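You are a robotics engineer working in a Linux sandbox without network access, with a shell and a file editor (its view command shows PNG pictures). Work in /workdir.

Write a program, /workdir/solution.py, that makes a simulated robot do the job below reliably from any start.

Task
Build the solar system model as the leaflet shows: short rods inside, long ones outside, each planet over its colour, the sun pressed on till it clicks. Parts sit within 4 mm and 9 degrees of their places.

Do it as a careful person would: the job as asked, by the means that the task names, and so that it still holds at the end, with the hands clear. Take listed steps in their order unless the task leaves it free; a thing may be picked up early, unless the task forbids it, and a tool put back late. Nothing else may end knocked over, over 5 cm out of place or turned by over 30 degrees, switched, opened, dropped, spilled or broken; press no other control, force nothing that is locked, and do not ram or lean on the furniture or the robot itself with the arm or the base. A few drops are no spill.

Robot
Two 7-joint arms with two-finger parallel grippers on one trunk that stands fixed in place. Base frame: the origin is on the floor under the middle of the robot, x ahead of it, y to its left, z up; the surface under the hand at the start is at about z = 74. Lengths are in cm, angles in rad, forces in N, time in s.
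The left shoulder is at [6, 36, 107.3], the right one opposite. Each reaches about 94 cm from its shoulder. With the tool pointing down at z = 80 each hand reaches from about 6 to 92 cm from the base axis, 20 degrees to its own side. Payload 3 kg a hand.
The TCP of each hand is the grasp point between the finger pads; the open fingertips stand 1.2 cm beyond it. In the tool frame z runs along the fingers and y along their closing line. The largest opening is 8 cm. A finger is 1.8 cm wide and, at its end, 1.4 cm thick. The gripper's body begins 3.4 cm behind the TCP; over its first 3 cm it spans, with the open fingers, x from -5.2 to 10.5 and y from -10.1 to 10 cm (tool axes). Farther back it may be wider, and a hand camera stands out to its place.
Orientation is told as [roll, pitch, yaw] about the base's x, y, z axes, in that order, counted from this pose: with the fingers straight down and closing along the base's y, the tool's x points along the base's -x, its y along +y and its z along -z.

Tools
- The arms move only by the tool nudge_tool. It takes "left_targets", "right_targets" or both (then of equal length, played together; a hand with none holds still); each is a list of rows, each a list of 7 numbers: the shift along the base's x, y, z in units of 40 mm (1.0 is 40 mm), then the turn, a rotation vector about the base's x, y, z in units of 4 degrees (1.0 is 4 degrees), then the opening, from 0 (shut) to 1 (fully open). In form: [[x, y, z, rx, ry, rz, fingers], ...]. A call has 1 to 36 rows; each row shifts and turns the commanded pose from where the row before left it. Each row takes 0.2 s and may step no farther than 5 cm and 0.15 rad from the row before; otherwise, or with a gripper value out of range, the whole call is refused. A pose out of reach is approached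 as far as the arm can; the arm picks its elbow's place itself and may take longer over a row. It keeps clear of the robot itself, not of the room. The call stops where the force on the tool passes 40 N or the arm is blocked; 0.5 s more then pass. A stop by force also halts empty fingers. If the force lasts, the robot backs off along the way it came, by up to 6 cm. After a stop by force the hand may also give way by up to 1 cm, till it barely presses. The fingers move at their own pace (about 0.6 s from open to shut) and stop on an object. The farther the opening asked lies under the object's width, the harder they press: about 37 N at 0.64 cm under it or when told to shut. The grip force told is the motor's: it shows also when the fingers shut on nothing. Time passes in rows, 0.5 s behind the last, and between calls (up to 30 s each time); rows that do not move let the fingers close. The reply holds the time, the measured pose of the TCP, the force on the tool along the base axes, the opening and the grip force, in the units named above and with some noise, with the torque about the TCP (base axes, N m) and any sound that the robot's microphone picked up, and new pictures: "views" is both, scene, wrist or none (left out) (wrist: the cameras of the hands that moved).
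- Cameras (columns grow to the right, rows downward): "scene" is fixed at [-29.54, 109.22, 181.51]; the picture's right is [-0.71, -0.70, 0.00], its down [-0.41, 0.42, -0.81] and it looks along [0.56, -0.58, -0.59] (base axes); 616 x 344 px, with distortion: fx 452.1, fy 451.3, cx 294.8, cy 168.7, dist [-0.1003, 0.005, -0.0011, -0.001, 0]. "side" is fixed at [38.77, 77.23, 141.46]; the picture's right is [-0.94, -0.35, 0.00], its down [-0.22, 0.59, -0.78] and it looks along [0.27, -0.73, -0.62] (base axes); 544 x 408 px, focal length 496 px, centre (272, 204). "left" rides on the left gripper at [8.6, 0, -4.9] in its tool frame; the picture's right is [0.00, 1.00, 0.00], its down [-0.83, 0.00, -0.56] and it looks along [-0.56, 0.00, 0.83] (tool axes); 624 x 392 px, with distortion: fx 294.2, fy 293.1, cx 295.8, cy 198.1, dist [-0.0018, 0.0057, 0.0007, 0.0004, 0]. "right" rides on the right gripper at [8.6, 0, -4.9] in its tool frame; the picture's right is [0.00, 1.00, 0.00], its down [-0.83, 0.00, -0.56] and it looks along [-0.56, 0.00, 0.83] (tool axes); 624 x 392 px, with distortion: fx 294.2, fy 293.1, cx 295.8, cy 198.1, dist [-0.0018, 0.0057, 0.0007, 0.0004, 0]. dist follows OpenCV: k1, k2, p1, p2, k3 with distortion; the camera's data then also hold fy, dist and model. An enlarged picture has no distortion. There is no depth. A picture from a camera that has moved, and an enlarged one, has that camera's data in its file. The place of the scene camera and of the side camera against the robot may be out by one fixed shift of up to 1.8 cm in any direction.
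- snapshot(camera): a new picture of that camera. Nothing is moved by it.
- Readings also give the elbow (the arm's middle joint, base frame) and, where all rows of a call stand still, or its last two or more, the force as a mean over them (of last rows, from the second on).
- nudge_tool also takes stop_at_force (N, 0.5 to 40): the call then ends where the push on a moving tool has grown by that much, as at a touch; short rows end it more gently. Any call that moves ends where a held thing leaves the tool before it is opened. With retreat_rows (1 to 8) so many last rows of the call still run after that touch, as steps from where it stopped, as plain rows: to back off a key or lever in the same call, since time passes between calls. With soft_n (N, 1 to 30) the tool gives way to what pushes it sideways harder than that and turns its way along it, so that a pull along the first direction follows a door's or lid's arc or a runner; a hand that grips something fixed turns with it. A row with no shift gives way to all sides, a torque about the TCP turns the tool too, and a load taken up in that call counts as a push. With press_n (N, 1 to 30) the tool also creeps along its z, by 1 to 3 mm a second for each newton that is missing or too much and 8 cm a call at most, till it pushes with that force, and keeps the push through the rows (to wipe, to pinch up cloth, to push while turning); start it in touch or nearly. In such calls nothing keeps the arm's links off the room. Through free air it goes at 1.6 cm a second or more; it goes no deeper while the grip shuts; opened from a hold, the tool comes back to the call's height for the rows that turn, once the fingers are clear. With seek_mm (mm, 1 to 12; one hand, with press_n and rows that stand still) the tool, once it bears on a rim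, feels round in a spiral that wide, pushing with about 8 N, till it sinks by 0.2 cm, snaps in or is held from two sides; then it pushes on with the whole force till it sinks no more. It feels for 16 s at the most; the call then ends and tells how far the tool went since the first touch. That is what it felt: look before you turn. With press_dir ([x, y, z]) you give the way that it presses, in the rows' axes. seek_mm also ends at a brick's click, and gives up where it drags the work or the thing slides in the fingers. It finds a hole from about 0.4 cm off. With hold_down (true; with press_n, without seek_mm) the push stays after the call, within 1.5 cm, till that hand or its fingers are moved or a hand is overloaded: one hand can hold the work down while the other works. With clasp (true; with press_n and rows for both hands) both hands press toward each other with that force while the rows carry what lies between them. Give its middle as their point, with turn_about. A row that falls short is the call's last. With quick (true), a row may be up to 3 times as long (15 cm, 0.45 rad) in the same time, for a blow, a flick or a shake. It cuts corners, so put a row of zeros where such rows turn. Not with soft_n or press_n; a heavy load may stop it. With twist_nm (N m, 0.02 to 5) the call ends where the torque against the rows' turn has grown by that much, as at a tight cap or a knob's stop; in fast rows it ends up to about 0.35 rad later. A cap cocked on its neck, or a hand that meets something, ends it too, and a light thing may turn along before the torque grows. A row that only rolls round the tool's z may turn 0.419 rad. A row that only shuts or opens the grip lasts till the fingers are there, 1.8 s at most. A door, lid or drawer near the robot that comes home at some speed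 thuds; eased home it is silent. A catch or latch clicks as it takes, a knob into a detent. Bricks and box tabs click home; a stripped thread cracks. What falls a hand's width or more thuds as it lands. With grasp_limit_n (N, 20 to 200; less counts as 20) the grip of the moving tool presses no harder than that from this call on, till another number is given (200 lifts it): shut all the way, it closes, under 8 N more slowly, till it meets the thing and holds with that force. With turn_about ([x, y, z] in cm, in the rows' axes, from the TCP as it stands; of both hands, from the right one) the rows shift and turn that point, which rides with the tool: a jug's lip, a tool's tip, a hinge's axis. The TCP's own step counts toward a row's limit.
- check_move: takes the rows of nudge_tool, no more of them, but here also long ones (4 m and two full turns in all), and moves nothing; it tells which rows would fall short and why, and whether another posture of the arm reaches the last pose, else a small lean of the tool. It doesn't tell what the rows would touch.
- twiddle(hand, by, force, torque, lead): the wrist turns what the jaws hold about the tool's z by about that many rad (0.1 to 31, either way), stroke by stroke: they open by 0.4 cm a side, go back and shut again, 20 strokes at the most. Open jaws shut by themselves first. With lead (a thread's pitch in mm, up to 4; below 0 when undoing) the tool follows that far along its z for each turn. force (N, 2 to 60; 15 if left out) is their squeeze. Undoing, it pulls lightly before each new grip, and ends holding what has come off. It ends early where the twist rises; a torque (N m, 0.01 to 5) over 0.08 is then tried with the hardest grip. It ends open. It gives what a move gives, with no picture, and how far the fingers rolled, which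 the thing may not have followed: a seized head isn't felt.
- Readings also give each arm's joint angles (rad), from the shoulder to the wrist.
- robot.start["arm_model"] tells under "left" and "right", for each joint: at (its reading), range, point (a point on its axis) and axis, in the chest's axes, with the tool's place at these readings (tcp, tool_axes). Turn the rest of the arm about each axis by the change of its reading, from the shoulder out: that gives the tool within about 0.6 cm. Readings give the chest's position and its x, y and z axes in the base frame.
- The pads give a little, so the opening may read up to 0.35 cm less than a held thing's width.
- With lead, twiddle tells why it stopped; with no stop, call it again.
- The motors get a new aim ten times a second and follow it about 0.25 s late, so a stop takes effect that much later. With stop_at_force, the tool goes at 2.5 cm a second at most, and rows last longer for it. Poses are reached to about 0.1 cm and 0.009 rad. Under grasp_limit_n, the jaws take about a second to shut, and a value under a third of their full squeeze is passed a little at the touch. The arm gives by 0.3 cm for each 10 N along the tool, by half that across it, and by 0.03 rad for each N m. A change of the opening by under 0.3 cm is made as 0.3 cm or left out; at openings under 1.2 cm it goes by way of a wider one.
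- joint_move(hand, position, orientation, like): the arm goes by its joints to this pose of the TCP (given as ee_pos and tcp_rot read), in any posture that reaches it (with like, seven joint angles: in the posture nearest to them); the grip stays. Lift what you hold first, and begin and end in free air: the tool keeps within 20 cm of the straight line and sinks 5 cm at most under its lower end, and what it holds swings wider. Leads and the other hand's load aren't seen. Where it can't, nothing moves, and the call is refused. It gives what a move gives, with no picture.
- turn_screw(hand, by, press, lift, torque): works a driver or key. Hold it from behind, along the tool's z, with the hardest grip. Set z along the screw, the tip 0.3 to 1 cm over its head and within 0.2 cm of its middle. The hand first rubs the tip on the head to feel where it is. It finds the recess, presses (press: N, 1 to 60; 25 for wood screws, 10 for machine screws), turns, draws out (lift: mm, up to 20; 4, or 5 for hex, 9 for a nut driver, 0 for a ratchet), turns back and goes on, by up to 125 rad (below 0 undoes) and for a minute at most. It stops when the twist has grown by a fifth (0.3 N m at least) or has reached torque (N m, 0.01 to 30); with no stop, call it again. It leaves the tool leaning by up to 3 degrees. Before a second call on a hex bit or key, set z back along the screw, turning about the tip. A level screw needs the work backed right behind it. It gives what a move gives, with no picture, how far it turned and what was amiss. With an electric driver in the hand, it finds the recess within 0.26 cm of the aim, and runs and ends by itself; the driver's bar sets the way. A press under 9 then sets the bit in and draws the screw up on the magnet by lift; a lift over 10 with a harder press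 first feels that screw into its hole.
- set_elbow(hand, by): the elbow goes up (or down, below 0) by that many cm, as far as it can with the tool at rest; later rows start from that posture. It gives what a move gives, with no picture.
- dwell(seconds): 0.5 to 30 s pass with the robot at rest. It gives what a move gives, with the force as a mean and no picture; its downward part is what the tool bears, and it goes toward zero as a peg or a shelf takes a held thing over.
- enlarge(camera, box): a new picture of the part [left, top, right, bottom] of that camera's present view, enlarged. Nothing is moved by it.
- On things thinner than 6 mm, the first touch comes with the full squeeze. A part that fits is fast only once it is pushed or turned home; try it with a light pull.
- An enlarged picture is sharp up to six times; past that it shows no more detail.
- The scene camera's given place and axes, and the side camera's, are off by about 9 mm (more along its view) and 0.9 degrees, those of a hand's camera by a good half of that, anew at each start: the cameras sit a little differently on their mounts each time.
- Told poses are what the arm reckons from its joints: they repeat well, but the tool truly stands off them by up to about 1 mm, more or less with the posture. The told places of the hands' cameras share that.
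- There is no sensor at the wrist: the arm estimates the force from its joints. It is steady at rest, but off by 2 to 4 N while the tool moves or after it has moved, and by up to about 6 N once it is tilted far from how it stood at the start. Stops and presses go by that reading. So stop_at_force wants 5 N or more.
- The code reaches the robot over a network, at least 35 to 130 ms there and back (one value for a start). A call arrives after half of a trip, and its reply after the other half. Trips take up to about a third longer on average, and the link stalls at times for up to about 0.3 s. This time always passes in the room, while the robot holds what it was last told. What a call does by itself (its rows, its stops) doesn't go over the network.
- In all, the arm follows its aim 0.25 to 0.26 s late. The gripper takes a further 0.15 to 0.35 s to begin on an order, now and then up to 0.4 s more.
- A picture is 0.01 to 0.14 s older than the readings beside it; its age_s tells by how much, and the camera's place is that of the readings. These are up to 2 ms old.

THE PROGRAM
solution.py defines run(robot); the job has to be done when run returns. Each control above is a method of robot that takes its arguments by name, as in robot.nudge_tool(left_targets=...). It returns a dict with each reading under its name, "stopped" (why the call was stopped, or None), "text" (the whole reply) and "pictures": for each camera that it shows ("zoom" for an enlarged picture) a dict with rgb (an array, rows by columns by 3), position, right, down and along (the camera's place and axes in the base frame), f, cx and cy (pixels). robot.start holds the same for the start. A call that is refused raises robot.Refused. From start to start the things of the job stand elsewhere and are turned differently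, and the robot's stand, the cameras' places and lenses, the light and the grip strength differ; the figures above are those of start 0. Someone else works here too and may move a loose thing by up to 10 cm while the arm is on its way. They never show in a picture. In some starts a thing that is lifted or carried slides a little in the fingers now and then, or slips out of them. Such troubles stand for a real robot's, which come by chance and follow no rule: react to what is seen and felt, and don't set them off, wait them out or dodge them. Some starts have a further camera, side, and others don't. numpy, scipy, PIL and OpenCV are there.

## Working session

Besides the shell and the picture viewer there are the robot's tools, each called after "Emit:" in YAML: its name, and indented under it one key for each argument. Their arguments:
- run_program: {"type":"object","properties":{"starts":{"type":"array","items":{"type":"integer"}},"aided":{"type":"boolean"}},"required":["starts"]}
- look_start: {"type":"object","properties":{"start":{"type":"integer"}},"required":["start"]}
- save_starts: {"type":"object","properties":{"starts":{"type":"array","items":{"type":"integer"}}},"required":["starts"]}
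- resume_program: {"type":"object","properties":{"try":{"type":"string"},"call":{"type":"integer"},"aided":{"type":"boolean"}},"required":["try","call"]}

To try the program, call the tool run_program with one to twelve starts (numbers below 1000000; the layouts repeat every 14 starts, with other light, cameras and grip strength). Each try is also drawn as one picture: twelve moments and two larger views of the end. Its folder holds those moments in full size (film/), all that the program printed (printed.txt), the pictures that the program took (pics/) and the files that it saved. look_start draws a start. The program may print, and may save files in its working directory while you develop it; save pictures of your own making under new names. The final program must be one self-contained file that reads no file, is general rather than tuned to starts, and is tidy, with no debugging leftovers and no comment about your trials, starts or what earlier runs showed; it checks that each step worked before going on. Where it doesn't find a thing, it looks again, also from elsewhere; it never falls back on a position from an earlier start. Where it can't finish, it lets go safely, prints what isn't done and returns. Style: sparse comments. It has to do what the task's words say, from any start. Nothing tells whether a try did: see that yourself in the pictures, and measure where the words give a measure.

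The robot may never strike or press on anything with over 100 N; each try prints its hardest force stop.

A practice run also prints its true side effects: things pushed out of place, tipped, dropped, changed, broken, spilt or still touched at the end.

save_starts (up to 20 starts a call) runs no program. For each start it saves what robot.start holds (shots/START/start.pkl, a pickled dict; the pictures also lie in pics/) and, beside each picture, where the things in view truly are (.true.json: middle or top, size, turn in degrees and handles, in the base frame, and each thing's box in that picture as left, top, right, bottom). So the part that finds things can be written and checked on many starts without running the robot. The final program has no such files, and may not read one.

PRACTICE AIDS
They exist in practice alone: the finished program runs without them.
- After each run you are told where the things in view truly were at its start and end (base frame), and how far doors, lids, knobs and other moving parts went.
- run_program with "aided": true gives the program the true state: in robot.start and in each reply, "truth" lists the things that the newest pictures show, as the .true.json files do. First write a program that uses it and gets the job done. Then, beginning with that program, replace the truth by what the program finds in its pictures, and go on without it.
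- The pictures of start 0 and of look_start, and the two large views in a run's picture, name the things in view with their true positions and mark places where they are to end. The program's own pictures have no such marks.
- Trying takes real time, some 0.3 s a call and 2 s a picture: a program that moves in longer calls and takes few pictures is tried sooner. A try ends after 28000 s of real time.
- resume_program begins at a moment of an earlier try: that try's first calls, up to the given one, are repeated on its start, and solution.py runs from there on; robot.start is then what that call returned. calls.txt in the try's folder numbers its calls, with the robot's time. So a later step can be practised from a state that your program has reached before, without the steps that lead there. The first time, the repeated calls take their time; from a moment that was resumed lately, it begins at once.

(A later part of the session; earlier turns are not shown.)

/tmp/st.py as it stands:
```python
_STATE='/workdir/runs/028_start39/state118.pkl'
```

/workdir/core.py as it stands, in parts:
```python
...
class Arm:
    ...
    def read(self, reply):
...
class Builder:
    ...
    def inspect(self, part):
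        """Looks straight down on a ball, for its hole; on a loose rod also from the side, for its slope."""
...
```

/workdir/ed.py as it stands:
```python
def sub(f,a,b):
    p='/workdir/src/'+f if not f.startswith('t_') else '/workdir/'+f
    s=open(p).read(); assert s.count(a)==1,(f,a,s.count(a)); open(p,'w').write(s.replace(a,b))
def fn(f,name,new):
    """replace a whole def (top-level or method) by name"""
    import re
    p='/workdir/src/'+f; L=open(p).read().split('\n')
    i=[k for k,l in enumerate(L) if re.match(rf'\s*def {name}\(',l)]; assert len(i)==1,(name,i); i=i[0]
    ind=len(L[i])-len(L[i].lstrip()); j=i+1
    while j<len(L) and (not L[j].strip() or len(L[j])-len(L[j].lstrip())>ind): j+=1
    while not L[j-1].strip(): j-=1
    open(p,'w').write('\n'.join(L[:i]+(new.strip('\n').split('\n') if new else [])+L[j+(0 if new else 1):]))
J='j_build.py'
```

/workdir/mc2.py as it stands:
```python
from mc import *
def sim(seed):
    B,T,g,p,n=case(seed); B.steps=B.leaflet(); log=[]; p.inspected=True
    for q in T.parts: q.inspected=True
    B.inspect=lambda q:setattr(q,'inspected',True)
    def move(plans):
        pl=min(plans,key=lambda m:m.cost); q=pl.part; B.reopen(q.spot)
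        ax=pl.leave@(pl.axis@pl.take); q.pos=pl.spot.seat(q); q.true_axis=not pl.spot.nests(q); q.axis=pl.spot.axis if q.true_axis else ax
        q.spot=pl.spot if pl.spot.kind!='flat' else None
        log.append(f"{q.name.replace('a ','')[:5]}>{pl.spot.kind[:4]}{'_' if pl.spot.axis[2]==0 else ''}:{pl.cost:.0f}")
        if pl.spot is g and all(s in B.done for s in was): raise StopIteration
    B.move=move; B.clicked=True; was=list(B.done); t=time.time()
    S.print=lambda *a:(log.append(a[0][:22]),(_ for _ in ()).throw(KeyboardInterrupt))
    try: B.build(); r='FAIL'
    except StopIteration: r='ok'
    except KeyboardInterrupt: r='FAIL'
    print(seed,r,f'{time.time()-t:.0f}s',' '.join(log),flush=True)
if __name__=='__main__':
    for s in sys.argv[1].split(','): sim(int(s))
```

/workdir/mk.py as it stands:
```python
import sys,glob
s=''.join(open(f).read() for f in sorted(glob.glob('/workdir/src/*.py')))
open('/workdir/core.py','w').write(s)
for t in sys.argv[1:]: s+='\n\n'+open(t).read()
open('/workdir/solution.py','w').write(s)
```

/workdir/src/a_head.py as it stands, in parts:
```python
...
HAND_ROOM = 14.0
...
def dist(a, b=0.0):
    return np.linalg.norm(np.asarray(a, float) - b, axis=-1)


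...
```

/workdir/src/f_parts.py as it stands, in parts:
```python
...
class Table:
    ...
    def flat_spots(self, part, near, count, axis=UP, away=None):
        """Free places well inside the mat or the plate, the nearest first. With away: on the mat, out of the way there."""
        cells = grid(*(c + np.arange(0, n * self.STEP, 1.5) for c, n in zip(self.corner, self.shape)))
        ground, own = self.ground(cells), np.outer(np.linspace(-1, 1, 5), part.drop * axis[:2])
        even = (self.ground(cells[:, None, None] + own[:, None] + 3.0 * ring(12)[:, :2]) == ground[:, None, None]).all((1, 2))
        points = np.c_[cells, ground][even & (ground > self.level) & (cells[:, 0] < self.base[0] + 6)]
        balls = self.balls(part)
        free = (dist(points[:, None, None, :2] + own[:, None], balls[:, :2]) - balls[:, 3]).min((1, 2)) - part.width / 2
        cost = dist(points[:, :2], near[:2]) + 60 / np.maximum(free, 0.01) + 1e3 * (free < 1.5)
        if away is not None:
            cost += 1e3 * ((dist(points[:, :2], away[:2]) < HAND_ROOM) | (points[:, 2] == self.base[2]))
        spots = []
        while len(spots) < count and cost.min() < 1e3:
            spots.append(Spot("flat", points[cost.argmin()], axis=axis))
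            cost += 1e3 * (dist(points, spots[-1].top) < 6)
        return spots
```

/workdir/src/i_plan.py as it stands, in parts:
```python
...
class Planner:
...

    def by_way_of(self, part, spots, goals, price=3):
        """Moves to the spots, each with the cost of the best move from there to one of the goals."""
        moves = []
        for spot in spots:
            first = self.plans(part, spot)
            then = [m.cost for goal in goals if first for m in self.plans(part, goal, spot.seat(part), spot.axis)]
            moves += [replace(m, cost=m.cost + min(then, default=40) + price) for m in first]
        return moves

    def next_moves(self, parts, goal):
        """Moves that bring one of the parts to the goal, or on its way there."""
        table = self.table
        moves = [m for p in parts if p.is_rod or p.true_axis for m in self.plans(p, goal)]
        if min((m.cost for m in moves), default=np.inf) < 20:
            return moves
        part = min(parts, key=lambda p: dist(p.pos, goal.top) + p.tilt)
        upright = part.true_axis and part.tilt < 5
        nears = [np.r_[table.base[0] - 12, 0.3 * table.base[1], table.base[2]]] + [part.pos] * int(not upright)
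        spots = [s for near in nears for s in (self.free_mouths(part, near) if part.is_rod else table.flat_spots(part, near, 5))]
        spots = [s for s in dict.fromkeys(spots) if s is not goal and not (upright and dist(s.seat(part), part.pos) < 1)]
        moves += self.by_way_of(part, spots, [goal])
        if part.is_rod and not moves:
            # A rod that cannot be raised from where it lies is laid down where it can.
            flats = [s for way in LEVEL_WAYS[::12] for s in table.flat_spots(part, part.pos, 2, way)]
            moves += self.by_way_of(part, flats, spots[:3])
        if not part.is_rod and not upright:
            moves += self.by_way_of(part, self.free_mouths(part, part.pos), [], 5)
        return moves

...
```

```bash
cd /workdir && sed -n 361,702p src/j_build.py; cat t_log.py; cat dead.py
```

```text
            raise Trouble("the base has moved")
        self.make_room(arm)
        return replace(spot, top=spot.top + arm.offset)

    def confirm(self, arm, part):
        """Checks that the part rests in its seat, from elsewhere if the view is not free."""
        table, spot = self.table, part.spot
        seat = part.pos = spot.seat(part)
        target = seat + part.grip * UP
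        eye = arm and Shot(arm, arm.lens, True)
        if (not arm or screened(eye.pos, target, part.radius + 0.2, table.balls(part))
                or angle(target - eye.pos, eye.rot[:, 2]) > 28 or part.is_rod and not 15 < angle(eye.pos - target, UP) < 55):
            arm = self.look_at(target, table.free_view(target, part.radius + 0.4, 8, part))
        shot = self.measure(arm, part, 0.9)
        off = part.pos - seat
        if dist(off[:2]) > (0.5 if part.is_rod else 0.9) or not -0.7 < off[2] < 0.45:
            part.spot, part.true_axis = None, part.is_rod
            if part.is_rod:
                part.lose()
            raise Trouble(f"{part.name} is not seated")
        if part.is_rod:
            part.pos = seat
        elif spot.kind == "rod":
            # How far the rod leans is told against the base's print in the same view.
            base = self.base_in_view(arm) if dist(off[:2]) > 0.15 else None
            seen = seat if base is None else with_base(seat, table.base, base) - arm.offset
            part.pos = seat + shot.on_level(shot.project(part.pos), seen[2]) - seen

    # ---- handling

    def take_pose(self, plan, pos):
        part, rot = plan.part, plan.take
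        axis = part.axis * np.sign(part.axis @ plan.axis)
        if part.is_rod:
            rot = turn(swing(rot[:, 1], rot[:, 1] - (rot[:, 1] @ axis) * axis)) @ rot
        hold = pos + plan.grip * axis - rot @ POCKET
        lift = tips_lift(self.table, hold - plan.arm.offset, rot, part.width + GAPE, nest_floor(part, pos - plan.arm.offset))
        if lift < 0.1 and not part.is_rod and not part.true_axis:
            # A ball that is to be turned is held near the fingertips, which would else meet the ground first.
            seat = plan.spot.seat(part)
            later = tips_lift(self.table, seat - plan.leave @ POCKET, plan.leave, part.width, nest_floor(part, seat))
            hold = hold + min(later, 0.4) * rot @ plan.leave[2]
        return hold + lift * UP, rot

    def grasp(self, plan):
        arm, part = plan.arm, plan.part
        part.axis = plan.axis
        before = part.pos
        pos, rot = self.take_pose(plan, part.pos + arm.offset)
        arm.opening = part.width + GAPE
        self.travel(arm, pos + LOOK_HEIGHT * UP, rot)
        self.measure(arm, part)
        if dist(part.pos, before) > 0.7 or angle(part.axis, plan.axis) > 12:
            raise Trouble(f"{part.name} lies otherwise than it did")
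        pos, rot = self.take_pose(plan, part.pos + arm.offset)
        try:
            self.check(arm, arm.follow(arm.path([(pos + (LOOK_HEIGHT - 0.5) * UP, rot), (pos + 1.2 * UP, rot)], 1.0), stop_at_force=12))
            self.settle(arm, pos + 0.5 * UP, rot)
            if self.sink(arm, pos[2]) or arm.force[2] > 4:
                if arm.pos[2] > pos[2] + 0.3:
                    raise Trouble(f"the fingers do not get down to {part.name}")
                self.rise(arm, 0.08)
            arm.fingers(0)
            if not -0.55 < arm.width - part.width < 0.15 or arm.width < 0.4:
                raise Trouble(f"the fingers shut to {arm.width} cm on {part.name}")
        except Trouble:
            self.shunned.append((arm.side, pos, rot))
            part.inspected = part.spot is not None
            arm.fingers(part.width + GAPE)
            self.rise(arm, LOOK_HEIGHT)
            raise
        arm.bear(part, part.pos + arm.offset, plan.grip)

    def take(self, plan):
        self.grasp(plan)
        part, spot = plan.part, plan.part.spot
        if spot:
            spot.emptied, part.spot = True, None
        self.rise(plan.arm, (spot.depth(part) if spot else 0.0) + 1.8)

    def leave_pose(self, plan, spot, over):
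        arm, part, rot = plan.arm, plan.part, plan.leave
        if not spot.nests(part):
            tip = swing(rot @ arm.hold[1], spot.axis)
            rot = turn(tip * (min(1, 0.04 / max(dist(tip), 1e-6)) if spot.kind == "flat" and not part.is_rod else 1)) @ rot
        return spot.seat(part) + over * UP - rot @ arm.hold[0], rot

    def hover(self, plan, spot):
        """The lowest pose over the spot in which the camera sees what the hand holds."""
        arm, part, balls = plan.arm, plan.part, self.table.balls(plan.part)
        for over in spot.depth(part) + np.arange(1.8, 10):
            pos, rot = self.leave_pose(plan, spot, over)
            if not screened(pos + rot @ arm.mount[0], pos + rot @ POCKET, part.radius + 0.4, balls):
                break
        return pos, rot

    def leave(self, plan):
        arm, part = plan.arm, plan.part
        spot, depth = replace(plan.spot, top=plan.spot.top + arm.offset), plan.spot.depth(part)
        self.travel(arm, *self.hover(plan, spot))
        for _ in range(3):
            if not part.is_rod:
                self.measure_held(arm)
            if angle(plan.leave @ arm.hold[1], spot.axis) > 7 + (part.leeway[0] if spot.kind == "flat" else 3) and not spot.nests(part):
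                raise Trouble(f"{part.name} has turned in the fingers")
            spot = self.sight(arm, plan.spot)
            pos, rot = self.hover(plan, spot)
            if dist(pos[:2], arm.pos[:2]) < 0.4 and dist(turn_of(rot @ arm.rot.T)) < 0.06:
                break
            self.check(arm, arm.move(pos, rot, 1.2), pos)
        pos, rot = self.leave_pose(plan, spot, plan.early)
        pos = pos + UP * tips_lift(self.table, pos - arm.offset, rot, part.width + LOOSE, nest_floor(part, plan.spot.seat(part)))
        try:
            self.lower(arm, pos, rot, self.leave_pose(plan, spot, depth)[0][2], depth > 0)
        except Trouble:
            self.shunned.append((arm.side, pos, rot))
            if arm.held:
                part.doubtful = depth > 0
                self.rise(arm, depth + 0.5)
            raise
        self.release(arm, plan.spot)

    def lower(self, arm, pos, rot, mouth, guided):
        """Lowers the held part to pos. Where it lands on the rim, at the height mouth, it feels around for the hole."""
        for off in np.r_[[np.zeros(3)], 0.16 * ring(4), 0.32 * ring(7)] if guided else [0]:
            self.settle(arm, np.r_[(pos + off)[:2], mouth + 0.5], rot)
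            self.sink(arm, pos[2])
            if arm.pos[2] < (mouth - 0.4 if guided else pos[2] + 0.5):
                return
            self.rise(arm, 0.5)
        raise Trouble(f"{arm.held.name} does not go down")

    def press(self, arm):
        """Pushes straight down, giving way sideways, till the snap is heard."""
        for _ in range(14):
            reply = arm.shift(np.r_[0.02 * arm.force[:2], -0.25 if arm.force[2] < 17 else -0.15], free=False)
            if arm.heard_click or reply["stopped"] or arm.force[2] > 35:
                break
        self.clicked |= arm.heard_click
        arm.move(arm.pos + 0.1 * UP, arm.rot)

    def release(self, arm, spot):
        part = arm.held
        if spot.kind == "pin":
            self.press(arm)
        arm.held = None
        arm.fingers(part.width + LOOSE)
        part.pos, part.spot = spot.seat(part), spot if spot.kind != "flat" else None
        part.true_axis, part.inspected = not spot.nests(part), spot.kind != "flat"
        if part.true_axis:
            part.axis = spot.axis
        self.rise(arm, LOOK_HEIGHT)
        if part.spot:
            self.confirm(arm, part)

    def reseat(self, part):
        """Takes hold of a seated ball again, to set its rod upright or to press the sun home."""
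        spot = part.spot
        plan = self.choose(self.planner().grips(part))
        self.grasp(plan)
        arm, foot = plan.arm, np.r_[self.sight(plan.arm, spot).top[:2], self.table.base[2]]
        if spot.kind == "rod":
            right = turn(unit(swing(part.pos - foot, UP)) * ROD_PLAY)
            self.settle(arm, foot + right @ (arm.pos - foot), right @ arm.rot)
        self.release(arm, spot)

    # ---- the steps

    def planner(self):
        return Planner(self.table, self.arms, self.shunned)

    def choose(self, plans):
        """The best of the plans that the arm can follow."""
        for plan in sorted(plans, key=lambda plan: plan.cost)[:6]:
            arm, part = plan.arm, plan.part
            seat = plan.spot.seat(part) + plan.grip * plan.spot.axis + plan.early * UP - plan.leave @ POCKET
            poses = [] if arm.held else [self.take_pose(plan, part.pos)]
            poses = [(p + over * UP, r) for p, r in poses + [(seat, plan.leave)] for over in (7, 0, 7)]
            self.make_room(arm)
            if arm.can_follow(arm.path(poses[:-1], 4.0)):
                return plan
        if plans:
            return min(plans, key=lambda plan: plan.cost)
        raise Trouble("no hand can make the next move")

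    def sits_true(self, part):
        if part.spot.kind == "pin":
            return self.clicked
        return part.is_rod or dist(part.pos[:2], part.spot.top[:2]) < (0.27 if part.spot.index > 3 else 0.4)

    def move(self, plans):
        plan = self.choose(plans)
        if not plan.arm.held:
            self.reopen(plan.part.spot)
            self.take(plan)
        if not plan.part.doubtful:
            self.leave(plan)

    def set_aside(self, part, away, goals, fixed):
        """Moves a part well off the place away, and first whatever keeps the hands from it. Tells whether that worked."""
        fixed = fixed + [part]
        for _ in range(8):
            if not part.inspected:
                self.inspect(part)
            planner, rider = self.planner(), self.table.rider(part)
            spots = planner.spots_aside(part, away)
            moves = [] if rider else planner.by_way_of(part, spots, goals)
            if moves:
                self.move(moves)
                return True
            other = rider or planner.blocker(part, spots, fixed)
            if other is None or other in fixed:
                break
            if not self.set_aside(other, away, [other.spot] * (other.spot in self.done), fixed):
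                fixed.append(other)
        return False

    def advance(self, goal, candidates):
        """Makes one move toward having one of the candidates at the goal."""
        for arm in self.arms:
            if arm.held:
                if arm.held.doubtful:
                    self.examine(arm)
                part, planner = arm.held, self.planner()
                return self.move(planner.next_moves([part], goal) if part in candidates else
                                 planner.by_way_of(part, planner.spots_aside(part, goal.top), []))
        if self.table.part_at(goal) in candidates:
            return self.reseat(self.table.part_at(goal))
        for part in self.table.parts:
            if part.pos is None and (part in candidates or not self.searches[part]):
                self.search(part)
                if part.pos is None:
                    raise Trouble(f"{part.name} is not in sight")
        if self.table.part_at(goal) in candidates:
            return
        parts = [p for p in candidates if p.spot not in self.done]
        parts = [p for p in parts if p.spot is None][:1] or parts
        if not parts[0].inspected:
            self.inspect(parts[0])
        moves = self.planner().next_moves(parts, goal)
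        if moves:
            self.move(moves)
        elif not self.set_aside(parts[0], parts[0].pos, [goal], []):
            parts[0].inspected = False
            raise Trouble(f"no hand gets at {parts[0].name}")

    def reopen(self, goal):
        """A step that is undone is the next one to be done."""
        if goal in self.done:
            self.done.remove(goal)
            self.steps.sort(key=lambda step: step[0] is not goal)

    def build(self):
        """Works on the first open step till none is left. Tells whether that came about."""
        moves, failures, reseats = Counter(), Counter(), Counter()
        while len(self.done) < len(self.steps):
            goal, candidates = next(step for step in self.steps if step[0] not in self.done)
            part = self.table.part_at(goal)
            if part in candidates:
                reseats[goal] += 1
                if reseats[goal] > 2 or self.sits_true(part):
                    self.done.append(goal)
                    continue
            moves[goal] += 1
            if moves[goal] > 30 or failures[goal] > 8 or any(self.searches[p] > 3 for p in candidates):
                return False
            try:
                self.advance(goal, candidates)
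            except (Trouble, self.robot.Refused) as trouble:
                print(f"{trouble}; trying again")
                failures[goal] += 1
        return True

    def audit(self):
        """Looks at the whole model once more, and opens the steps again whose ball does not sit as it should."""
        above = self.find_base_again()
        for goal, (part, *_) in list(self.steps):
            for arm in () if part.is_rod else (above, None):
                part.spot, part.axis = goal, UP
                with suppress(Trouble):
                    self.confirm(arm, part)
                    if self.sits_true(part):
                        break
            if not part.is_rod and (part.spot is not goal or not self.sits_true(part)):
                self.reopen(goal)

    def leaflet(self):
        """The steps in their order, each a goal and the parts that fit it."""
        table = self.table
        steps = [(table.pin, table.parts[:1])]
        for group, rods in ((range(4), table.parts[9:13]), (range(4, 8), table.parts[13:17])):
            store = np.mean([rod.pos for rod in rods if rod.pos is not None] or [table.base[:3]], 0)
            shoulder = min((arm.shoulder for arm in self.arms), key=lambda s: dist(s, store))
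            steps += [(table.sockets[k], rods) for k in sorted(group, key=lambda k: -dist(table.sockets[k].top, shoulder))]
            steps += [(table.rods[k], [table.parts[k + 1]]) for k in group]
        return steps

    def work(self):
        self.steps = self.leaflet()
        for _ in range(4):
            if not self.build():
                return
            self.audit()
            if len(self.done) == len(self.steps):
                return

    def put_down(self, arm):
        """Rests what the hand still holds on a free place and lets go."""
        part = arm.held
        spot = self.table.flat_spots(part, part.pos, 1)[0]
        own = part.balls()
        under = arm.pos[2] - min((own[:, 2] - own[:, 3]).min(), arm.pos[2] - 1.5)
        self.travel(arm, spot.top + (under + 8) * UP, arm.rot)
        self.sink(arm, spot.top[2] + under)
        arm.held = None
        arm.fingers(part.width + GAPE)
        part.lose()
        self.rise(arm, LOOK_HEIGHT)

    def finish(self):
        if not self.steps:
            return print("not done: the whole model")
        for arm in sorted(self.arms, key=lambda arm: not arm.held):
            with suppress(Trouble, self.robot.Refused):
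                if arm.held:
                    self.put_down(arm)
            with suppress(Trouble, self.robot.Refused):
                self.travel(arm, *arm.home, False)
        left = [parts[0].name for goal, parts in self.steps if goal not in self.done]
        print("not done: " + ", ".join(left) if left else "the model is built")
        if not self.clicked:
            print("the sun's click was not heard")


def run(robot):
    builder = Builder(robot)
    try:
        builder.survey()
        builder.work()
    except (Trouble, robot.Refused) as trouble:
        print(trouble)
    builder.finish()
import pickle as _pk, time as _tm
_LOG=[]; _SH=[]
def _f(v): return str(np.round(np.asarray(v,float),2).tolist())
def _log(*a): _LOG.append(f'[{_S["t"]:.0f}s #{_S["n"]}] '+' '.join(map(str,a)))
_S={'t':0,'n':0,'truth':None}
_print=print
def print(*a,**k):
    _log('PRINT',*a)
    if 'again' in str(a): _save()
def _save():
    import copyreg,io
    class P(_pk.Pickler):
        def persistent_id(s,o):
            if isinstance(o,_R): return 'robot'
            if isinstance(o,type) and o.__name__ in('Builder','Arm','Part','Spot','Table'): return o.__name__
    B=_B[0]; cells,B.table.cells=B.table.cells,None
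    with open(f'state{_S["n"]}.pkl','wb') as f: P(f,2).dump([B.__dict__,_S])
    B.table.cells=cells
def _load(robot,f):
    class U(_pk.Unpickler):
        def persistent_load(s,i): return robot if i=='robot' else globals()[i]
    d,S=U(open(f,'rb')).load(); B=Builder.__new__(Builder); B.__dict__.update(d); _S.update(S); _B[0]=B
    B.table.cells=B.table.corner+B.table.STEP*grid(*map(np.arange,B.table.shape))
    for s in [B.table.pin]+B.table.sockets+B.table.rods+B.table.holders: s.__dict__.setdefault('axis',UP.copy())
    B.__dict__.setdefault('searches',Counter()); B.__dict__.setdefault('steps',[])
    for a in B.arms: a.__dict__.setdefault('grip',a.held and a.held.grip)
    return B
_STATE=None
def _wrap(cls,name,after):
    f=getattr(cls,name)
    def g(self,*a,**k):
        r=f(self,*a,**k); after(self,r,*a,**k); return r
    setattr(cls,name,g)
def _hl(R):
    y=R[:,1]; h=np.degrees(np.arctan2(y[0],-y[1])); return f'{h:.0f}/{np.degrees(np.arctan2(R[2,0],-R[2,2])):.0f}'
def _pack(s):
    d=dict(s.__dict__); d['soft']=d['slopes']=None; d['rgb']=cv2.imencode('.jpg',np.clip(s.rgb+.5,0,255).astype('u1'),[1,97,cv2.IMWRITE_JPEG_SAMPLING_FACTOR,0x111111])[1]; d['n']=_S['n']; return d
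_wrap(Arm,'look',lambda s,r,*a,**k:_SH.append((s.side,_pack(r))))
_wrap(Builder,'choose',lambda s,p,*a:_log('PLAN',p.part.name,_f(p.part.pos),f'tilt {p.part.tilt:.0f}',p.arm.side,p.spot.kind,p.spot.index,_f(p.spot.top),_hl(p.take),_hl(p.leave),f'early {p.early:.2f} cost {p.cost:.1f}'))
_wrap(Builder,'take',lambda s,r,p:_log('  took',p.arm.width,_f(p.arm.hold[0]),_f(p.arm.hold[1])))
_wrap(Builder,'measure_held',lambda s,r,a:_log('  held',_f(a.hold[0]),_f(a.hold[1])))
_wrap(Builder,'sight',lambda s,r,a,sp:_log('  sight',_f(r.top-sp.top-a.offset)))
_wrap(Builder,'survey',lambda s,r:_log('SURVEY',_f(s.table.base),[_f(a.offset) for a in s.arms],len(s.table.pegs),[p.name for p in s.table.parts if p.pos is None]))
_wrap(Builder,'survey',lambda s,r:_save())
def _logfn(name,fmt):
    f=globals()[name]
    def g(*a,**k):
        r=f(*a,**k); _log('   ',name,fmt(r,*a)); return r
    globals()[name]=g
_logfn('measure_ball',lambda r,s,p,g,*a:f'{p.name} {_f(r[0]-g)} {r[1]:.2f}')
_logfn('measure_rod',lambda r,s,p,t,ax,*a:f'{_f(r[0]+p.drop*r[1]-t)} tilt {angle(r[1],ax):.1f} {r[2]:.2f}')
_logfn('fit_base',lambda r,*a:f'{_f(r[0])} {r[1]:.2f}')
_logfn('axis_of',lambda r,s,p,c,b:None if r is None else f'{angle(r,UP):.1f} vs {angle(r,b):.1f}')
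_NAMES={'grey':'Mercury','yellow':'Venus','blue and':'Earth','red':'Mars','striped':'Jupiter','ringed':'Saturn','teal':'Uranus','dark blue':'Neptune','orange':'the sun','short':'a short rod','long':'a long rod'}
_seen={}
_last=[[]]; _bt=[None]
def _tr(p):
    T=[t for t in _last[0] if t.get('tilt') is not None and next((v for k,v in _NAMES.items() if t['name'].startswith(k)),None)==p.name]
    if not T or _bt[0] is None or p.spot.index is None: return ''
    t=min(T,key=lambda t:dist(t['centre'],p.pos)); b=_bt[0]
    return 'true '+_f(np.array(t['centre'][:2])-sockets(np.r_[b['centre'],np.radians(b['yaw']+90)])[p.spot.index][:2])
def _truth(T,cam):
    B=_B[0]
    if T: _last[0]=T+[t for t in _last[0] if t['name'] not in [u['name'] for u in T]]
    _bt[0]=next((t for t in T if t['name']=='model base'),_bt[0])
    if not B.table or not len(B.table.pegs): return
    for t in T:
        if t.get('tilt') is None: continue
        nm=next((v for k,v in _NAMES.items() if t['name'].startswith(k)),None)
        if t['name']=='model base' and dist(t['centre'][:2],B.table.base[:2])>.35 and _seen.get('b')!=t['centre']: _seen['b']=t['centre']; _log('  TRUTH base',t['centre'],t['yaw'])
        if nm is None: continue
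        if 'rod' not in nm and not any(a.held for a in B.arms if a.held and a.held.name==nm):
            o=_seen.get('at'+nm)
            if o is not None and dist(o,t['centre'])>.16 and t['centre'][2]>81 and dist(o,t['centre'])<1 and abs(o[2]-t['centre'][2])<.15: _log('  TRUTH moved',nm,o,t['centre'],[0,0,0])
            if o is None or dist(o,t['centre'])>.16: _seen['at'+nm]=t['centre']
        P=[p for p in B.table.parts if p.name==nm and p.pos is not None]
        p=min(P,key=lambda p:dist(p.pos,t['centre'])) if P else None
        arm=next((a for a in B.arms if p is not None and a.held is p),None)
        d=np.array(t['centre'])-(p.pos-(arm.offset if arm else 0)+(0 if p.is_rod else (p.radius-p.drop)/2*p.axis)) if p else np.ones(3)
        if arm and cam and _seen.get('h')!=_S['n']-1 and not _seen.update(h=_S['n']) or not arm and (dist(d)>.55 or p.inspected and abs(t['tilt']-p.tilt)>6) and _seen.get((nm,tuple(t['centre'])))!=t['tilt']:
            _seen[(nm,tuple(t['centre']))]=t['tilt']; _log('  TRUTH',nm,'held' if arm else t['centre'],_f(d),'tilt',t['tilt'],'believed',p and round(float(p.tilt)))
_logfn('measure_holder',lambda r,s,f:f'{_f(r[0])} {_f(r[0]-f)} {r[1]:.2f}')
_logfn('standing_rod',lambda r,s,f:f'{r} '+_f([rod_score(s,f+grid(span_of(0.3, 0.05), span_of(0.3, 0.05), [0]),UP,l-3,l).max() for l in (SHORT,LONG)]))
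_logfn('hole_of',lambda r,*a:f'{r[1]:.2f}') if 0 else 0
_wrap(Builder,'examine',lambda s,r,a:_log('  examine',_f(a.hold[0]),_f(a.hold[1]),a.held.true_axis))
_wrap(Builder,'confirm',lambda s,r,a,p:_log('  seated',p.name,_f(p.pos-p.spot.seat(p)),round(float(p.tilt)),_tr(p)))
_wrap(Planner,'blocker',lambda s,r,p,*a:_log('  BLOCKER of',p.name,r and (r.name,_f(r.pos))))
_wrap(Builder,'reseat',lambda s,r,p:_log('  RESEAT',p.name))
_wrap(Arm,'unwind',lambda s,r:_S['n']>3 and _log('  UNWIND',s.side))
_wrap(Builder,'search',lambda s,r,p:_log('  SEARCH',p.name,p.pos is not None and _f(p.pos),_f(p.axis) if p.axis is not None else 0))
_logfn('loose_poses',lambda r,*a:[(round(f[0],2),_f(f[1]),_f(f[2])) for f in r])
_logfn('roll_of',lambda r,*a:f'{dist(turn_of(r[0]))*57.3:.1f} {r[1]:.2f}')
class _R:
    def __init__(s,r): s._r=r; s.start=r.start; s.Refused=r.Refused
    def __getattr__(s,n):
        f=getattr(s._r,n)
        def g(**k):
            r=f(**k); _S['n']+=1; _S['t']=r.get('time_s',_S['t'])
            if n=='nudge_tool':
                h='left' if 'left_targets' in k else 'right'
                extra=[l for l in r['text'].split('\n') if l and not l.startswith(('left','right','time_s','chest'))]
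                if r['stopped'] or 'heard' in r['text'] or k.get('stop_at_force',15)!=15 and _B[0].arms[h=='right'].held: _log('    call',h,r[h+'_ee_pos'],r[h+'_wrist_force'],r[h+'_gripper_width'],' | '.join(extra)[:80])
            if 'truth' in r: _truth(r['truth'],k.get('camera'))
            if n=='check_move' and 'every row is in reach' not in r['text']: _log('    check',r['text'][:300].replace('\n',' '))
            return r
        return g
_B=[None]
_init=Builder.__init__
def _i(self,robot): _B[0]=self; _init(self,robot)
Builder.__init__=_i
_run=run
def run(robot):
    t=_tm.process_time()
    try:
        if _STATE: B=_load(_R(robot),_STATE); B.work(); B.finish()
        else: _run(_R(robot))
    except Exception:
        import traceback; _log('CRASH',traceback.format_exc()); _print(traceback.format_exc()[-260:])
    open('log.txt','w').write('\n'.join(_LOG)+'\n'); _pk.dump(_SH,open('shots.pkl','wb'))
    _print(f'cpu {_tm.process_time()-t:.0f} done {len(_B[0].done)}')
from awk import *
def can(B,p):
    P=B.planner()
    return any(np.isfinite(P.costs(a,p,p.pos,s*p.axis,gr,p.width+GAPE)).any() for a in B.arms for s in ((1,-1) if p.is_rod else (1,)) for gr in ((p.grip,p.grip/2,0) if p.is_rod else (p.grip,)))
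if __name__=='__main__':
 for n in map(int,sys.argv[1].split(',')):
    B,T,g,p=stage(n); out=[]
    for _ in range(int(sys.argv[2])):
        p.pos,p.axis=sample(T,p,1)
        if can(B,p): out.append('ok'); continue
        seated=[q for q in T.parts[1:] if q.spot and q.spot.on_base]; keep={q:q.pos for q in T.parts}
        for q in seated: q.pos=None
        why='several'
        if not can(B,p):
            T.parts[0].pos=None; why='sun' if can(B,p) else 'fixed'; why+=str((p.pos[:2]-T.base[:2]).round().astype(int).tolist()).replace(' ','')
        else:
            for k in range(8):
                for q in seated: q.pos=None if q.spot.index==k else keep[q]
                if can(B,p): why='one'; break
        for q in keep: q.pos=keep[q]
        out.append(why)
    print(n,p.name,{k:out.count(k) for k in('ok','one','several')},[o for o in out if '[' in o],flush=True)
```

```bash
cd /workdir && cat awk.py | head -20; cat > /tmp/e.py <<'EOF'
from ed import *
sub(J,"""                    with suppress(Trouble):
                        return self.inspect(part)
                    part.pos, part.last = None, last
""","""                    with suppress(Trouble):
                        self.inspect(part)
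                        self.searches[part] = 0
                        return
                    part.pos, part.last = None, last
""")
sub('i_plan.py','''    def by_way_of(self, part, spots, goals, price=3):
        """Moves to the spots, each with the cost of the best move from there to one of the goals."""''','''    def by_way_of(self, part, spots, goals, price=3, dead_end=40):
        """Moves to the spots, each with the cost of the best move from there to one of the goals."""''')
sub('i_plan.py','''min(then, default=40) + price) for m in first]
        return moves''','''min(then, default=dead_end) + price) for m in first]
        return [m for m in moves if np.isfinite(m.cost)]''')
sub('i_plan.py','''        moves += self.by_way_of(part, spots, [goal])
''','''        moves += self.by_way_of(part, spots, [goal], 3, np.inf if upright and part.spot and not any(a.held for a in self.arms) else 40)
''') if 0 else None
EOF
python3 -c "exec(open('/tmp/e.py').read())"
python3 - <<'EOF'
s=open('/workdir/mc2.py').read()
s=s.replace("B.move=move;","B.robot=type('R',(),{'Refused':KeyError}); B.move=move;")
open('/workdir/mc2.py','w').write(s)
EOF
python3 mk.py t_log.py; (timeout 550 python3 mc2.py 6,9,10,42,45,59,79,89,96,102,106,117 > /tmp/a.txt 2>&1 &  timeout 550 python3 mc2.py 151,152,154,160,163,176,193,205,219,223,224,234 > /tmp/b.txt 2>&1; wait); cat /tmp/a.txt /tmp/b.txt
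```

```text
import sys,time,glob; sys.path.insert(0,'/workdir')
from dv import *
import solution as S
from solution import *
import builtins; print=builtins.print
rng=np.random.default_rng(0)
def stage(n):
    B=S._load(None,sorted(glob.glob('/workdir/runs/027_start5/state*.pkl'),key=lambda f:int(f.split('state')[1][:-4]))[0]); T=B.table
    for a in B.arms: a.held=None
    steps=B.leaflet()
    for g,c in steps[:n]:
        p=next(p for p in c if p.spot not in B.done); p.pos,p.axis,p.spot=g.seat(p),UP,g; B.done.append(g)
    g,c=steps[n]; p=next(p for p in c if p.spot not in B.done); p.spot=None
    return B,T,g,p
def sample(T,p,onplate):
    while True:
        xy=T.base[:2]+(rng.uniform(-13.5,13.5,2) if onplate else rng.uniform([-22,-45],[12,45]))
        r=dist(xy,T.base[:2])
        if (r>13.5 if onplate else r<15): continue
        if p.is_rod: pos=np.r_[xy,T.ground(xy)+ROD_R]; ax=LEVEL_WAYS[rng.integers(72)]
6 ok 56s Venus>flat:30 short>flat:22 long >flat:27 short>sock:8 Venus>rod:13 long >sock:2
9 ok 68s Mars>flat:11 long >flat:9 short>flat:13 Satur>hold:27 short>sock:3 long >sock:3 Mars>rod:4 Satur>flat:26 Satur>rod:4
10 ok 76s Earth>flat:20 long >flat:8 short>flat:13 Neptu>flat:35 short>sock:5 long >sock:2 Earth>rod:7 Neptu>rod:4
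42 ok 64s long >flat:8 Venus>flat:39 short>flat:36 Jupit>hold:46 short>sock:7 Venus>rod:9 long >sock:3 Jupit>flat:26 Jupit>rod:5
45 ok 33s Jupit>flat:49 long >hold:29 long >sock:3
59 ok 98s Jupit>flat:48 long >flat_:68 long >flat_:35 long >sock:22 long >sock:3
79 ok 46s Venus>flat:27 long >flat:8 Uranu>flat:31 long >sock:2 Venus>rod:11 Uranu>rod:5
89 ok 18s Jupit>flat:50 long >hold:20 long >sock:3
96 ok 21s Satur>flat:53 long >hold:24 long >sock:4
102 ok 11s short>flat:46 short>flat_:35 short>sock:16
106 ok 57s Mars>flat:13 short>hold:11 Neptu>flat:20 short>sock:4 Mars>rod:5 Neptu>rod:4
151 ok 34s short>flat:8 Mars>flat:29 short>sock:3 Mars>rod:4
152 ok 16s Venus>flat:48 short>flat:27 short>sock:3
154 FAIL 82s long >flat:46 Jupit>flat:48 long >flat:46 Jupit>flat:48 Jupit>flat:48 Jupit>flat:48 Jupit>flat:48 Jupit>flat:48 no hand gets at a long
160 ok 42s Neptu>flat:53 long >flat_:51 long >sock:21
163 ok 44s long >flat:8 Jupit>hold:47 long >sock:2 Jupit>flat:21 Jupit>rod:5
176 FAIL 92s long >flat:7 long >flat:44 long >flat:44 long >flat:44 long >flat:44 long >flat:44 long >flat:44 long >flat:44 no hand gets at Uranus
193 ok 61s Earth>flat:10 short>flat:9 Mars>hold:34 short>sock:3 Earth>rod:4 Mars>flat:28 Mars>rod:4
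205 ok 26s long >flat:8 Uranu>flat:14 long >sock:2 Uranu>rod:4
219 ok 77s Mars>flat:12 short>flat:11 long >flat_:31 short>sock:4 Mars>rod:4 long >sock:10
223 ok 56s Venus>flat:18 long >flat:9 Uranu>hold:42 long >sock:4 Venus>rod:8 Uranu>flat:17 Uranu>rod:4
```

```bash
cd /workdir && cat > /tmp/e.py <<'EOF'
from ed import *
sub('f_parts.py',"""            cost += 1e3 * ((dist(points[:, :2], away[:2]) < HAND_ROOM) | (points[:, 2] == self.base[2]))
""","""            room = max(HAND_ROOM, dist(part.pos[:2], away[:2]) + 7)
            cost += 1e3 * ((dist(points[:, :2], away[:2]) < room) | (points[:, 2] == self.base[2]))
""")
EOF
python3 -c "exec(open('/tmp/e.py').read())"
python3 mk.py t_log.py; sed -i 's/:{pl.cost:.0f}")/:{pl.cost:.0f}"+(str((pl.spot.top[:2]-T.base[:2]).round().astype(int).tolist()).replace(" ","") if pl.spot.kind=="flat" else ""))/' mc2.py; (timeout 550 python3 mc2.py 154,117,224 > /tmp/a.txt 2>&1 &  timeout 550 python3 mc2.py 176,234,2,3 > /tmp/b.txt 2>&1; wait); cat /tmp/a.txt /tmp/b.txt; ls runs/033_start47/*.pkl
```

```text
154 ok 55s long >flat:46[6,-27] Jupit>flat:48[2,-33] long >flat:46[4,-18] Jupit>flat:52[-12,13] long >hold:33 long >sock:6
117 ok 55s Mars>flat:12[-4,-26] short>hold:12 Satur>hold:37 short>sock:3 Mars>rod:4 Satur>flat:30[-11,-3] Satur>rod:5
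224 ok 56s Earth>flat:10[-4,24] short>flat:8[0,18] long >flat:17[6,18] short>sock:3 Earth>rod:4 long >sock:2
176 ok 63s long >flat:7[-5,-18] long >hold:44 long >hold:44 Uranu>hold:45 long >sock:3 Uranu>flat:19[-11,-3] Uranu>rod:5
234 ok 45s long >flat:8[-4,-24] Jupit>hold:25 long >sock:2 Jupit>flat:19[-11,-3] Jupit>rod:5
2 FAIL 3s no hand gets at a shor
3 FAIL 2s no hand gets at a shor
runs/033_start47/shots.pkl
runs/033_start47/state242.pkl
runs/033_start47/state310.pkl
runs/033_start47/state355.pkl
runs/033_start47/state451.pkl
runs/033_start47/state50.pkl
runs/033_start47/state586.pkl
runs/033_start47/state613.pkl
runs/033_start47/state622.pkl
runs/033_start47/state633.pkl
runs/033_start47/state642.pkl
runs/033_start47/state650.pkl
runs/033_start47/state658.pkl
runs/033_start47/state661.pkl
runs/033_start47/state664.pkl
```

```bash
cd /workdir && grep -n "#5[6-9][0-9]\]\|#6[0-2][0-9]\]" runs/033_start47/log.txt | cut -c1-190 | head -50; echo "_STATE='/workdir/runs/033_start47/state586.pkl'" > /tmp/st.py; python3 mk.py t_log.py /tmp/st.py
```

```text
304:[977s #562]   TRUTH Jupiter held [-0.04, 0.02, 0.09] tilt 0 believed 0
305:[977s #562]     measure_ball Jupiter [0.0, -0.04, -0.07] 0.84
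306:[977s #562]     roll_of 10.8 0.96
307:[977s #562]     axis_of 2.3 vs 2.4
308:[977s #562]   held [-0.03, 0.04, 0.42] [0.46, -0.01, -0.89]
309:[977s #563]     fit_base [78.56, 1.0, 76.36, 0.0] 0.81
310:[977s #563]   sight [0.02, -0.01, 0.0]
311:[983s #565]     call left [88.39, 2.85, 86.21] [2.3, -0.7, 3.3] 4.98 
312:[986s #568]     measure_ball Jupiter [0.23, 0.11, -0.01] 0.96
313:[986s #568]     axis_of 3.2 vs 3.2
314:[986s #569]     fit_base [78.57, 1.0, 76.36, 0.0] 0.80
315:[986s #569]   seated Jupiter [0.2, 0.1, 0.0] 0 true [0.35, 0.15]
316:[995s #574]     measure_ball Saturn [-0.37, -0.03, -0.19] 0.98
317:[995s #574]     axis_of 0.5 vs 0.5
318:[995s #575] PLAN Saturn [83.79, -46.63, 75.75] tilt 0 right rod 5 [69.03, 7.07, 85.35] -30/20 -30/20 early 0.15 cost 13.6
319:[1000s #578]     measure_ball Saturn [-0.08, 0.05, 0.01] 0.91
320:[1000s #578]     axis_of 0.5 vs 0.5
321:[1010s #584]   took 5.69 [0.16, -0.0, -0.2] [0.34, -0.0, -0.94]
322:[1015s #586]     call right [74.81, -14.32, 88.76] [0.5, -1.6, 0.6] 0.0 heard: thud | stopped in row 22 (right hand): the held thing left the tool; the 
323:[1015s #586] PRINT Saturn slipped from the fingers; trying again
324:[1015s #587]   TRUTH Saturn [70.6, -14.0, 76.5] [1.0, 1.0, 1.0] tilt 130 believed None
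325:[1018s #589]     loose_poses [(np.float64(0.57), '[70.55, -14.0, 76.4]', '[0.0, 0.0, 1.0]'), (np.float64(0.45), '[70.95, -14.0, 78.15]', '[0.0, 0.0, 1.0]')]
326:[1021s #592]     measure_ball Saturn [0.03, -0.07, 0.12] 0.76
327:[1021s #592]     axis_of 132.1 vs 132.1
328:[1021s #592]   SEARCH Saturn [70.58, -14.08, 76.55] [0.73, 0.15, -0.67]
329:[1032s #595] PLAN Saturn [70.58, -14.08, 76.55] tilt 132 left holder None [68.67, -19.48, 76.55] 15/15 -38/55 early 0.00 cost 67.6
330:[1039s #598]     measure_ball Saturn [0.05, -0.01, -0.0] 0.72
331:[1039s #598]     axis_of 128.5 vs 3.6
332:[1051s #605]   took 5.4 [0.08, 0.02, 1.57] [0.59, 0.04, 0.8]
333:[1056s #608]   TRUTH Saturn held [-0.11, 0.17, -0.07] tilt 91 believed 89
334:[1056s #608]     measure_ball Saturn [-0.03, 0.02, -0.17] 0.70
335:[1056s #608]     roll_of 20.2 0.44
336:[1056s #608]     axis_of 92.1 vs 5.1
337:[1056s #608]   held [-0.08, 0.02, 1.64] [0.54, 0.11, 0.83]
338:[1056s #609]   sight [0.0, 0.0, 0.0]
339:[1060s #611]     call left [67.69, -18.76, 80.17] [3.8, -0.1, 15.6] 5.4 
340:[1060s #611]   TRUTH moved Jupiter [88.7, 2.9, 85.9] [88.9, 2.9, 85.9] [0, 0, 0]
341:[1063s #613] PRINT Saturn does not go down; trying again
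342:[1063s #614] PLAN Saturn [68.71, -19.53, 79.99] tilt 91 left holder None [68.67, -19.48, 76.55] -37/56 -38/55 early 0.00 cost 54.3
343:[1068s #617]   TRUTH Saturn held [-0.15, 0.14, 0.11] tilt 92 believed 92
344:[1068s #617]     measure_ball Saturn [-0.01, 0.0, 0.02] 0.77
345:[1068s #617]     roll_of 21.5 0.40
346:[1068s #617]     axis_of 93.2 vs 1.6
347:[1068s #617]   held [-0.07, 0.03, 1.62] [0.54, 0.11, 0.83]
348:[1068s #618]   sight [0.0, 0.0, 0.0]
349:[1072s #620]     call left [67.79, -18.74, 80.13] [4.1, -0.9, 16.0] 5.39 
350:[1074s #622] PRINT Saturn does not go down; trying again
351:[1074s #623] PLAN Saturn [68.77, -19.52, 80.02] tilt 92 left holder None [68.67, -19.48, 76.55] -38/55 -38/55 early 0.00 cost 54.3
352:[1079s #626]   TRUTH Saturn held [-0.16, 0.15, 0.05] tilt 95 believed 92
353:[1079s #626]     measure_ball Saturn [-0.03, 0.0, 0.04] 0.73
```

Emit:
resume_program:
  try: "033_start47"
  call: 586
  aided: true

```text
start 47: the program ran to its end; ended at 1402 s after 230 calls; force stops 0; side effects: none; picture: runs/034_start47/film.png
truly, at the start (base frame, cm): model base middle [78.5, 1.0, 79.2], turned -90.0 degrees; short rod middle [68.5, 39.5, 77.3], turned -90.0 degrees; grey planet middle [57.9, 30.7, 75.0], turned 91.0 degrees; short rod middle [68.5, 33.7, 77.3], turned -90.0 degrees; yellow planet middle [56.7, 23.4, 75.3], turned -143.0 degrees; short rod middle [68.5, 27.9, 77.3], turned -90.0 degrees; blue and green planet middle [63.5, 20.4, 76.1], turned 101.0 degrees; short rod middle [68.5, 22.1, 77.3], turned -90.0 degrees; red planet middle [74.6, 36.4, 75.7], turned 11.0 degrees; long rod middle [68.5, -19.5, 79.1], turned -90.0 degrees; striped brown planet middle [55.0, -27.8, 76.5], turned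 -108.0 degrees; long rod middle [68.5, -25.3, 79.1], turned -90.0 degrees; ringed planet middle [83.8, -46.6, 75.9], turned -14.0 degrees; long rod middle [68.5, -31.1, 79.1], turned -90.0 degrees; teal planet middle [85.5, -20.0, 76.4], turned -90.0 degrees; long rod middle [68.5, -36.9, 79.1], turned -90.0 degrees
truly, at the end (base frame, cm): model base middle [78.5, 1.0, 79.2], turned -90.0 degrees; short rod middle [73.3, 1.0, 79.1], turned -100.0 degrees; grey planet middle [73.3, 1.0, 81.6], turned 63.0 degrees; short rod middle [77.9, 8.6, 79.1], turned 7.0 degrees; yellow planet middle [83.2, -3.3, 81.6], turned -106.0 degrees; short rod middle [73.2, -5.9, 79.1], turned -142.0 degrees; blue and green planet middle [77.9, 8.6, 81.6], turned -14.0 degrees; short rod middle [83.2, -3.3, 79.1], turned -52.0 degrees; red planet middle [73.2, -6.0, 81.6], turned 27.0 degrees; long rod middle [84.8, 13.2, 80.9], turned -50.0 degrees; striped brown planet middle [88.4, 2.8, 85.9], turned 17.0 degrees; long rod middle [88.4, 2.8, 80.9], turned -75.0 degrees; ringed planet middle [69.0, 7.1, 85.3], turned 37.0 degrees; long rod middle [81.7, -11.0, 80.9], turned -57.0 degrees; teal planet middle [81.7, -11.0, 85.2], turned -75.0 degrees; long rod middle [69.0, 7.1, 80.9], turned -67.0 degrees
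cpu 44 done 17
```

```bash
cd /workdir && grep -v "measure_\|fit_base\|roll_of" runs/034_start47/log.txt | cut -c1-170 | head -90
```

```text
[1015s #587]   TRUTH Saturn [70.6, -14.0, 76.5] [1.0, 1.0, 1.0] tilt 130 believed None
[1018s #589]     loose_poses [(np.float64(0.59), '[70.55, -14.0, 76.4]', '[0.0, 0.0, 1.0]'), (np.float64(0.44), '[70.75, -14.0, 78.15]', '[0.0, 0.0, 1.0]')]
[1021s #592]     axis_of 132.2 vs 132.2
[1021s #592]   SEARCH Saturn [70.58, -14.12, 76.55] [0.73, 0.15, -0.67]
[1021s #593] PLAN Saturn [70.58, -14.12, 76.55] tilt 132 right holder None [68.67, -19.48, 76.55] 15/15 -68/30 early 0.00 cost 70.4
[1032s #596]     axis_of 128.4 vs 3.9
[1042s #602]   took 5.66 [0.16, 0.02, 1.39] [0.59, 0.04, 0.8]
[1047s #605]   TRUTH Saturn held [0.01, 0.18, 0.05] tilt 115 believed 114
[1047s #605]     axis_of 115.9 vs 2.4
[1047s #605]   held [0.07, -0.01, 1.42] [0.59, 0.04, 0.8]
[1047s #606]   sight [0.0, -0.0, 0.0]
[1051s #608]     call right [68.39, -18.81, 79.68] [-0.3, 0.2, 1.2] 5.66 
[1055s #611]     axis_of 113.5 vs 0.2
[1055s #611]   seated Saturn [-0.1, -0.12, 0.0] 114 
[1055s #612] PLAN Saturn [68.57, -19.61, 78.47] tilt 114 right flat None [67.55, -2.0, 76.35] -68/-45 7/65 early 0.00 cost 24.6
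[1066s #615]     axis_of 113.2 vs 0.3
[1076s #620]   took 5.68 [0.53, 0.02, 0.1] [0.93, 0.03, -0.37]
[1088s #625]   TRUTH Saturn held [-0.13, 0.01, -0.1] tilt 3 believed 2
[1088s #625]     axis_of 3.1 vs 0.9
[1088s #625]   held [0.51, 0.0, 0.11] [0.93, 0.03, -0.37]
[1088s #625]   sight [0.0, 0.0, 0.0]
[1090s #627] PRINT the right hand fell short; trying again
[1090s #628] PLAN Saturn [67.62, -1.86, 80.57] tilt 2 right flat None [66.05, 14.5, 74.55] 8/66 -30/45 early 0.00 cost 18.6
[1111s #633]   TRUTH Saturn held [-0.06, -0.03, -0.0] tilt 22 believed 22
[1111s #633]     axis_of 23.4 vs 1.8
[1111s #633]   held [0.48, 0.01, 0.1] [0.93, 0.03, -0.37]
[1111s #633]   sight [0.0, -0.0, 0.0]
[1116s #636]     call right [65.7, 14.69, 76.21] [0.4, 0.3, 1.7] 5.68 
[1117s #637]   TRUTH Saturn [66.3, 14.4, 76.6] [0.22, -0.06, 0.02] tilt 31 believed 22
[1130s #643]     axis_of 30.9 vs 30.9
[1130s #644] PLAN Saturn [66.37, 14.26, 76.55] tilt 31 left flat None [75.05, 19.0, 74.55] -30/0 -68/30 early 0.00 cost 12.9
[1145s #647]     axis_of 34.1 vs 3.2
[1154s #652]   took 5.68 [0.34, 0.01, -0.2] [0.56, 0.02, -0.83]
[1167s #657]   TRUTH Saturn held [0.02, 0.08, -0.01] tilt 1 believed 2
[1167s #657]     axis_of 3.4 vs 1.7
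[1167s #657]   held [0.35, 0.01, -0.24] [0.56, 0.02, -0.83]
[1167s #657]   sight [0.0, 0.0, 0.0]
[1172s #660]     call left [75.02, 19.15, 76.2] [2.2, -1.1, 1.2] 5.68 
[1179s #665]     axis_of 0.9 vs 0.9
[1179s #666] PLAN Saturn [75.11, 19.03, 76.35] tilt 0 left rod 5 [69.03, 7.07, 85.35] -82/20 -30/20 early 0.15 cost 3.9
[1184s #669]     axis_of 0.4 vs 0.4
[1193s #674]   took 5.55 [0.19, 0.0, -0.22] [0.34, 0.0, -0.94]
[1205s #679]   TRUTH Saturn held [0.01, 0.05, 0.02] tilt 1 believed 0
[1205s #679]     axis_of 1.7 vs 1.7
[1205s #679]   held [0.2, 0.0, -0.29] [0.34, 0.0, -0.94]
[1205s #680]   sight [-0.03, 0.0, -0.01]
[1212s #683]     call left [68.89, 7.18, 84.89] [1.9, -1.2, 2.7] 5.55 
[1216s #686]     axis_of 0.4 vs 0.4
[1216s #686]   seated Saturn [-0.03, 0.0, 0.0] 0 true [0.03, 0.03]
[1225s #691]     axis_of 0.3 vs 0.3
[1225s #692] PLAN Uranus [85.53, -20.0, 76.2] tilt 0 right rod 6 [81.78, -11.08, 85.35] 68/30 82/30 early 0.15 cost 3.1
[1238s #696]     axis_of 0.6 vs 0.6
[1247s #702]   took 3.46 [0.0, 0.0, 0.37] [0.5, -0.0, -0.87]
[1251s #705]   TRUTH Uranus held [0.05, -0.07, 0.07] tilt 0 believed 0
[1251s #705]     axis_of 1.4 vs 1.5
[1251s #705]   held [0.01, -0.0, 0.34] [0.5, -0.0, -0.87]
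[1251s #706]   sight [-0.05, 0.08, -0.02]
[1256s #708]     call right [81.71, -11.2, 85.33] [-0.7, -2.0, -0.9] 3.46 
[1260s #711]     axis_of 0.1 vs 0.1
[1260s #711]   seated Uranus [-0.08, 0.1, 0.0] 0 true [-0.04, 0.07]
[1263s #714]     axis_of 0.2 vs 0.2
[1273s #718] PLAN Neptune [59.6, -18.16, 75.5] tilt 0 left rod 7 [84.89, 13.15, 85.35] -38/25 -75/25 early 0.15 cost 5.5
[1280s #721]     axis_of 0.5 vs 0.5
[1291s #727]   took 3.25 [-0.05, -0.0, 0.35] [0.42, 0.0, -0.91]
[1304s #732]     axis_of 2.7 vs 2.5
[1304s #732]   held [-0.02, 0.01, 0.32] [0.42, 0.0, -0.91]
[1304s #733]   sight [0.0, -0.01, -0.06]
[1312s #737]     call left [84.85, 13.28, 85.38] [2.0, -1.0, 1.9] 3.25 
[1316s #740]     axis_of 0.8 vs 0.8
[1316s #740]   seated Neptune [-0.07, 0.04, 0.0] 0 
[1328s #746]     axis_of None
[1328s #746]   seated the sun [-0.04, -0.01, 0.0] 0 
[1328s #747]     axis_of None
[1328s #748]   seated Mercury [-0.18, -0.06, 0.0] 0 true [0.0, -0.0]
[1328s #749]     axis_of None
[1328s #749]   seated Venus [-0.09, -0.05, 0.0] 0 true [-0.02, 0.02]
[1328s #750]     axis_of None
[1328s #750]   seated Earth [0.02, -0.03, 0.0] 0 true [0.06, 0.03]
[1328s #751]     axis_of None
[1328s #751]   seated Mars [-0.03, -0.04, 0.0] 0 true [0.06, -0.02]
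[1328s #752]     axis_of 4.6 vs 4.6
[1328s #753]   seated Jupiter [0.39, 0.13, 0.0] 0 true [0.45, 0.15]
[1333s #756]     axis_of 4.8 vs 4.8
[1333s #757]   seated Jupiter [0.4, 0.08, 0.0] 0 true [0.45, 0.15]
[1340s #760]     axis_of 0.8 vs 0.8
[1340s #760]   seated Saturn [0.06, 0.03, 0.0] 0 true [0.03, 0.03]
[1351s #765]     axis_of 0.7 vs 0.7
[1351s #765]   seated Uranus [0.02, 0.07, 0.0] 0 true [-0.04, 0.07]
[1359s #770]     axis_of 0.4 vs 0.4
[1359s #770]   seated Neptune [-0.02, 0.03, 0.0] 0 
```

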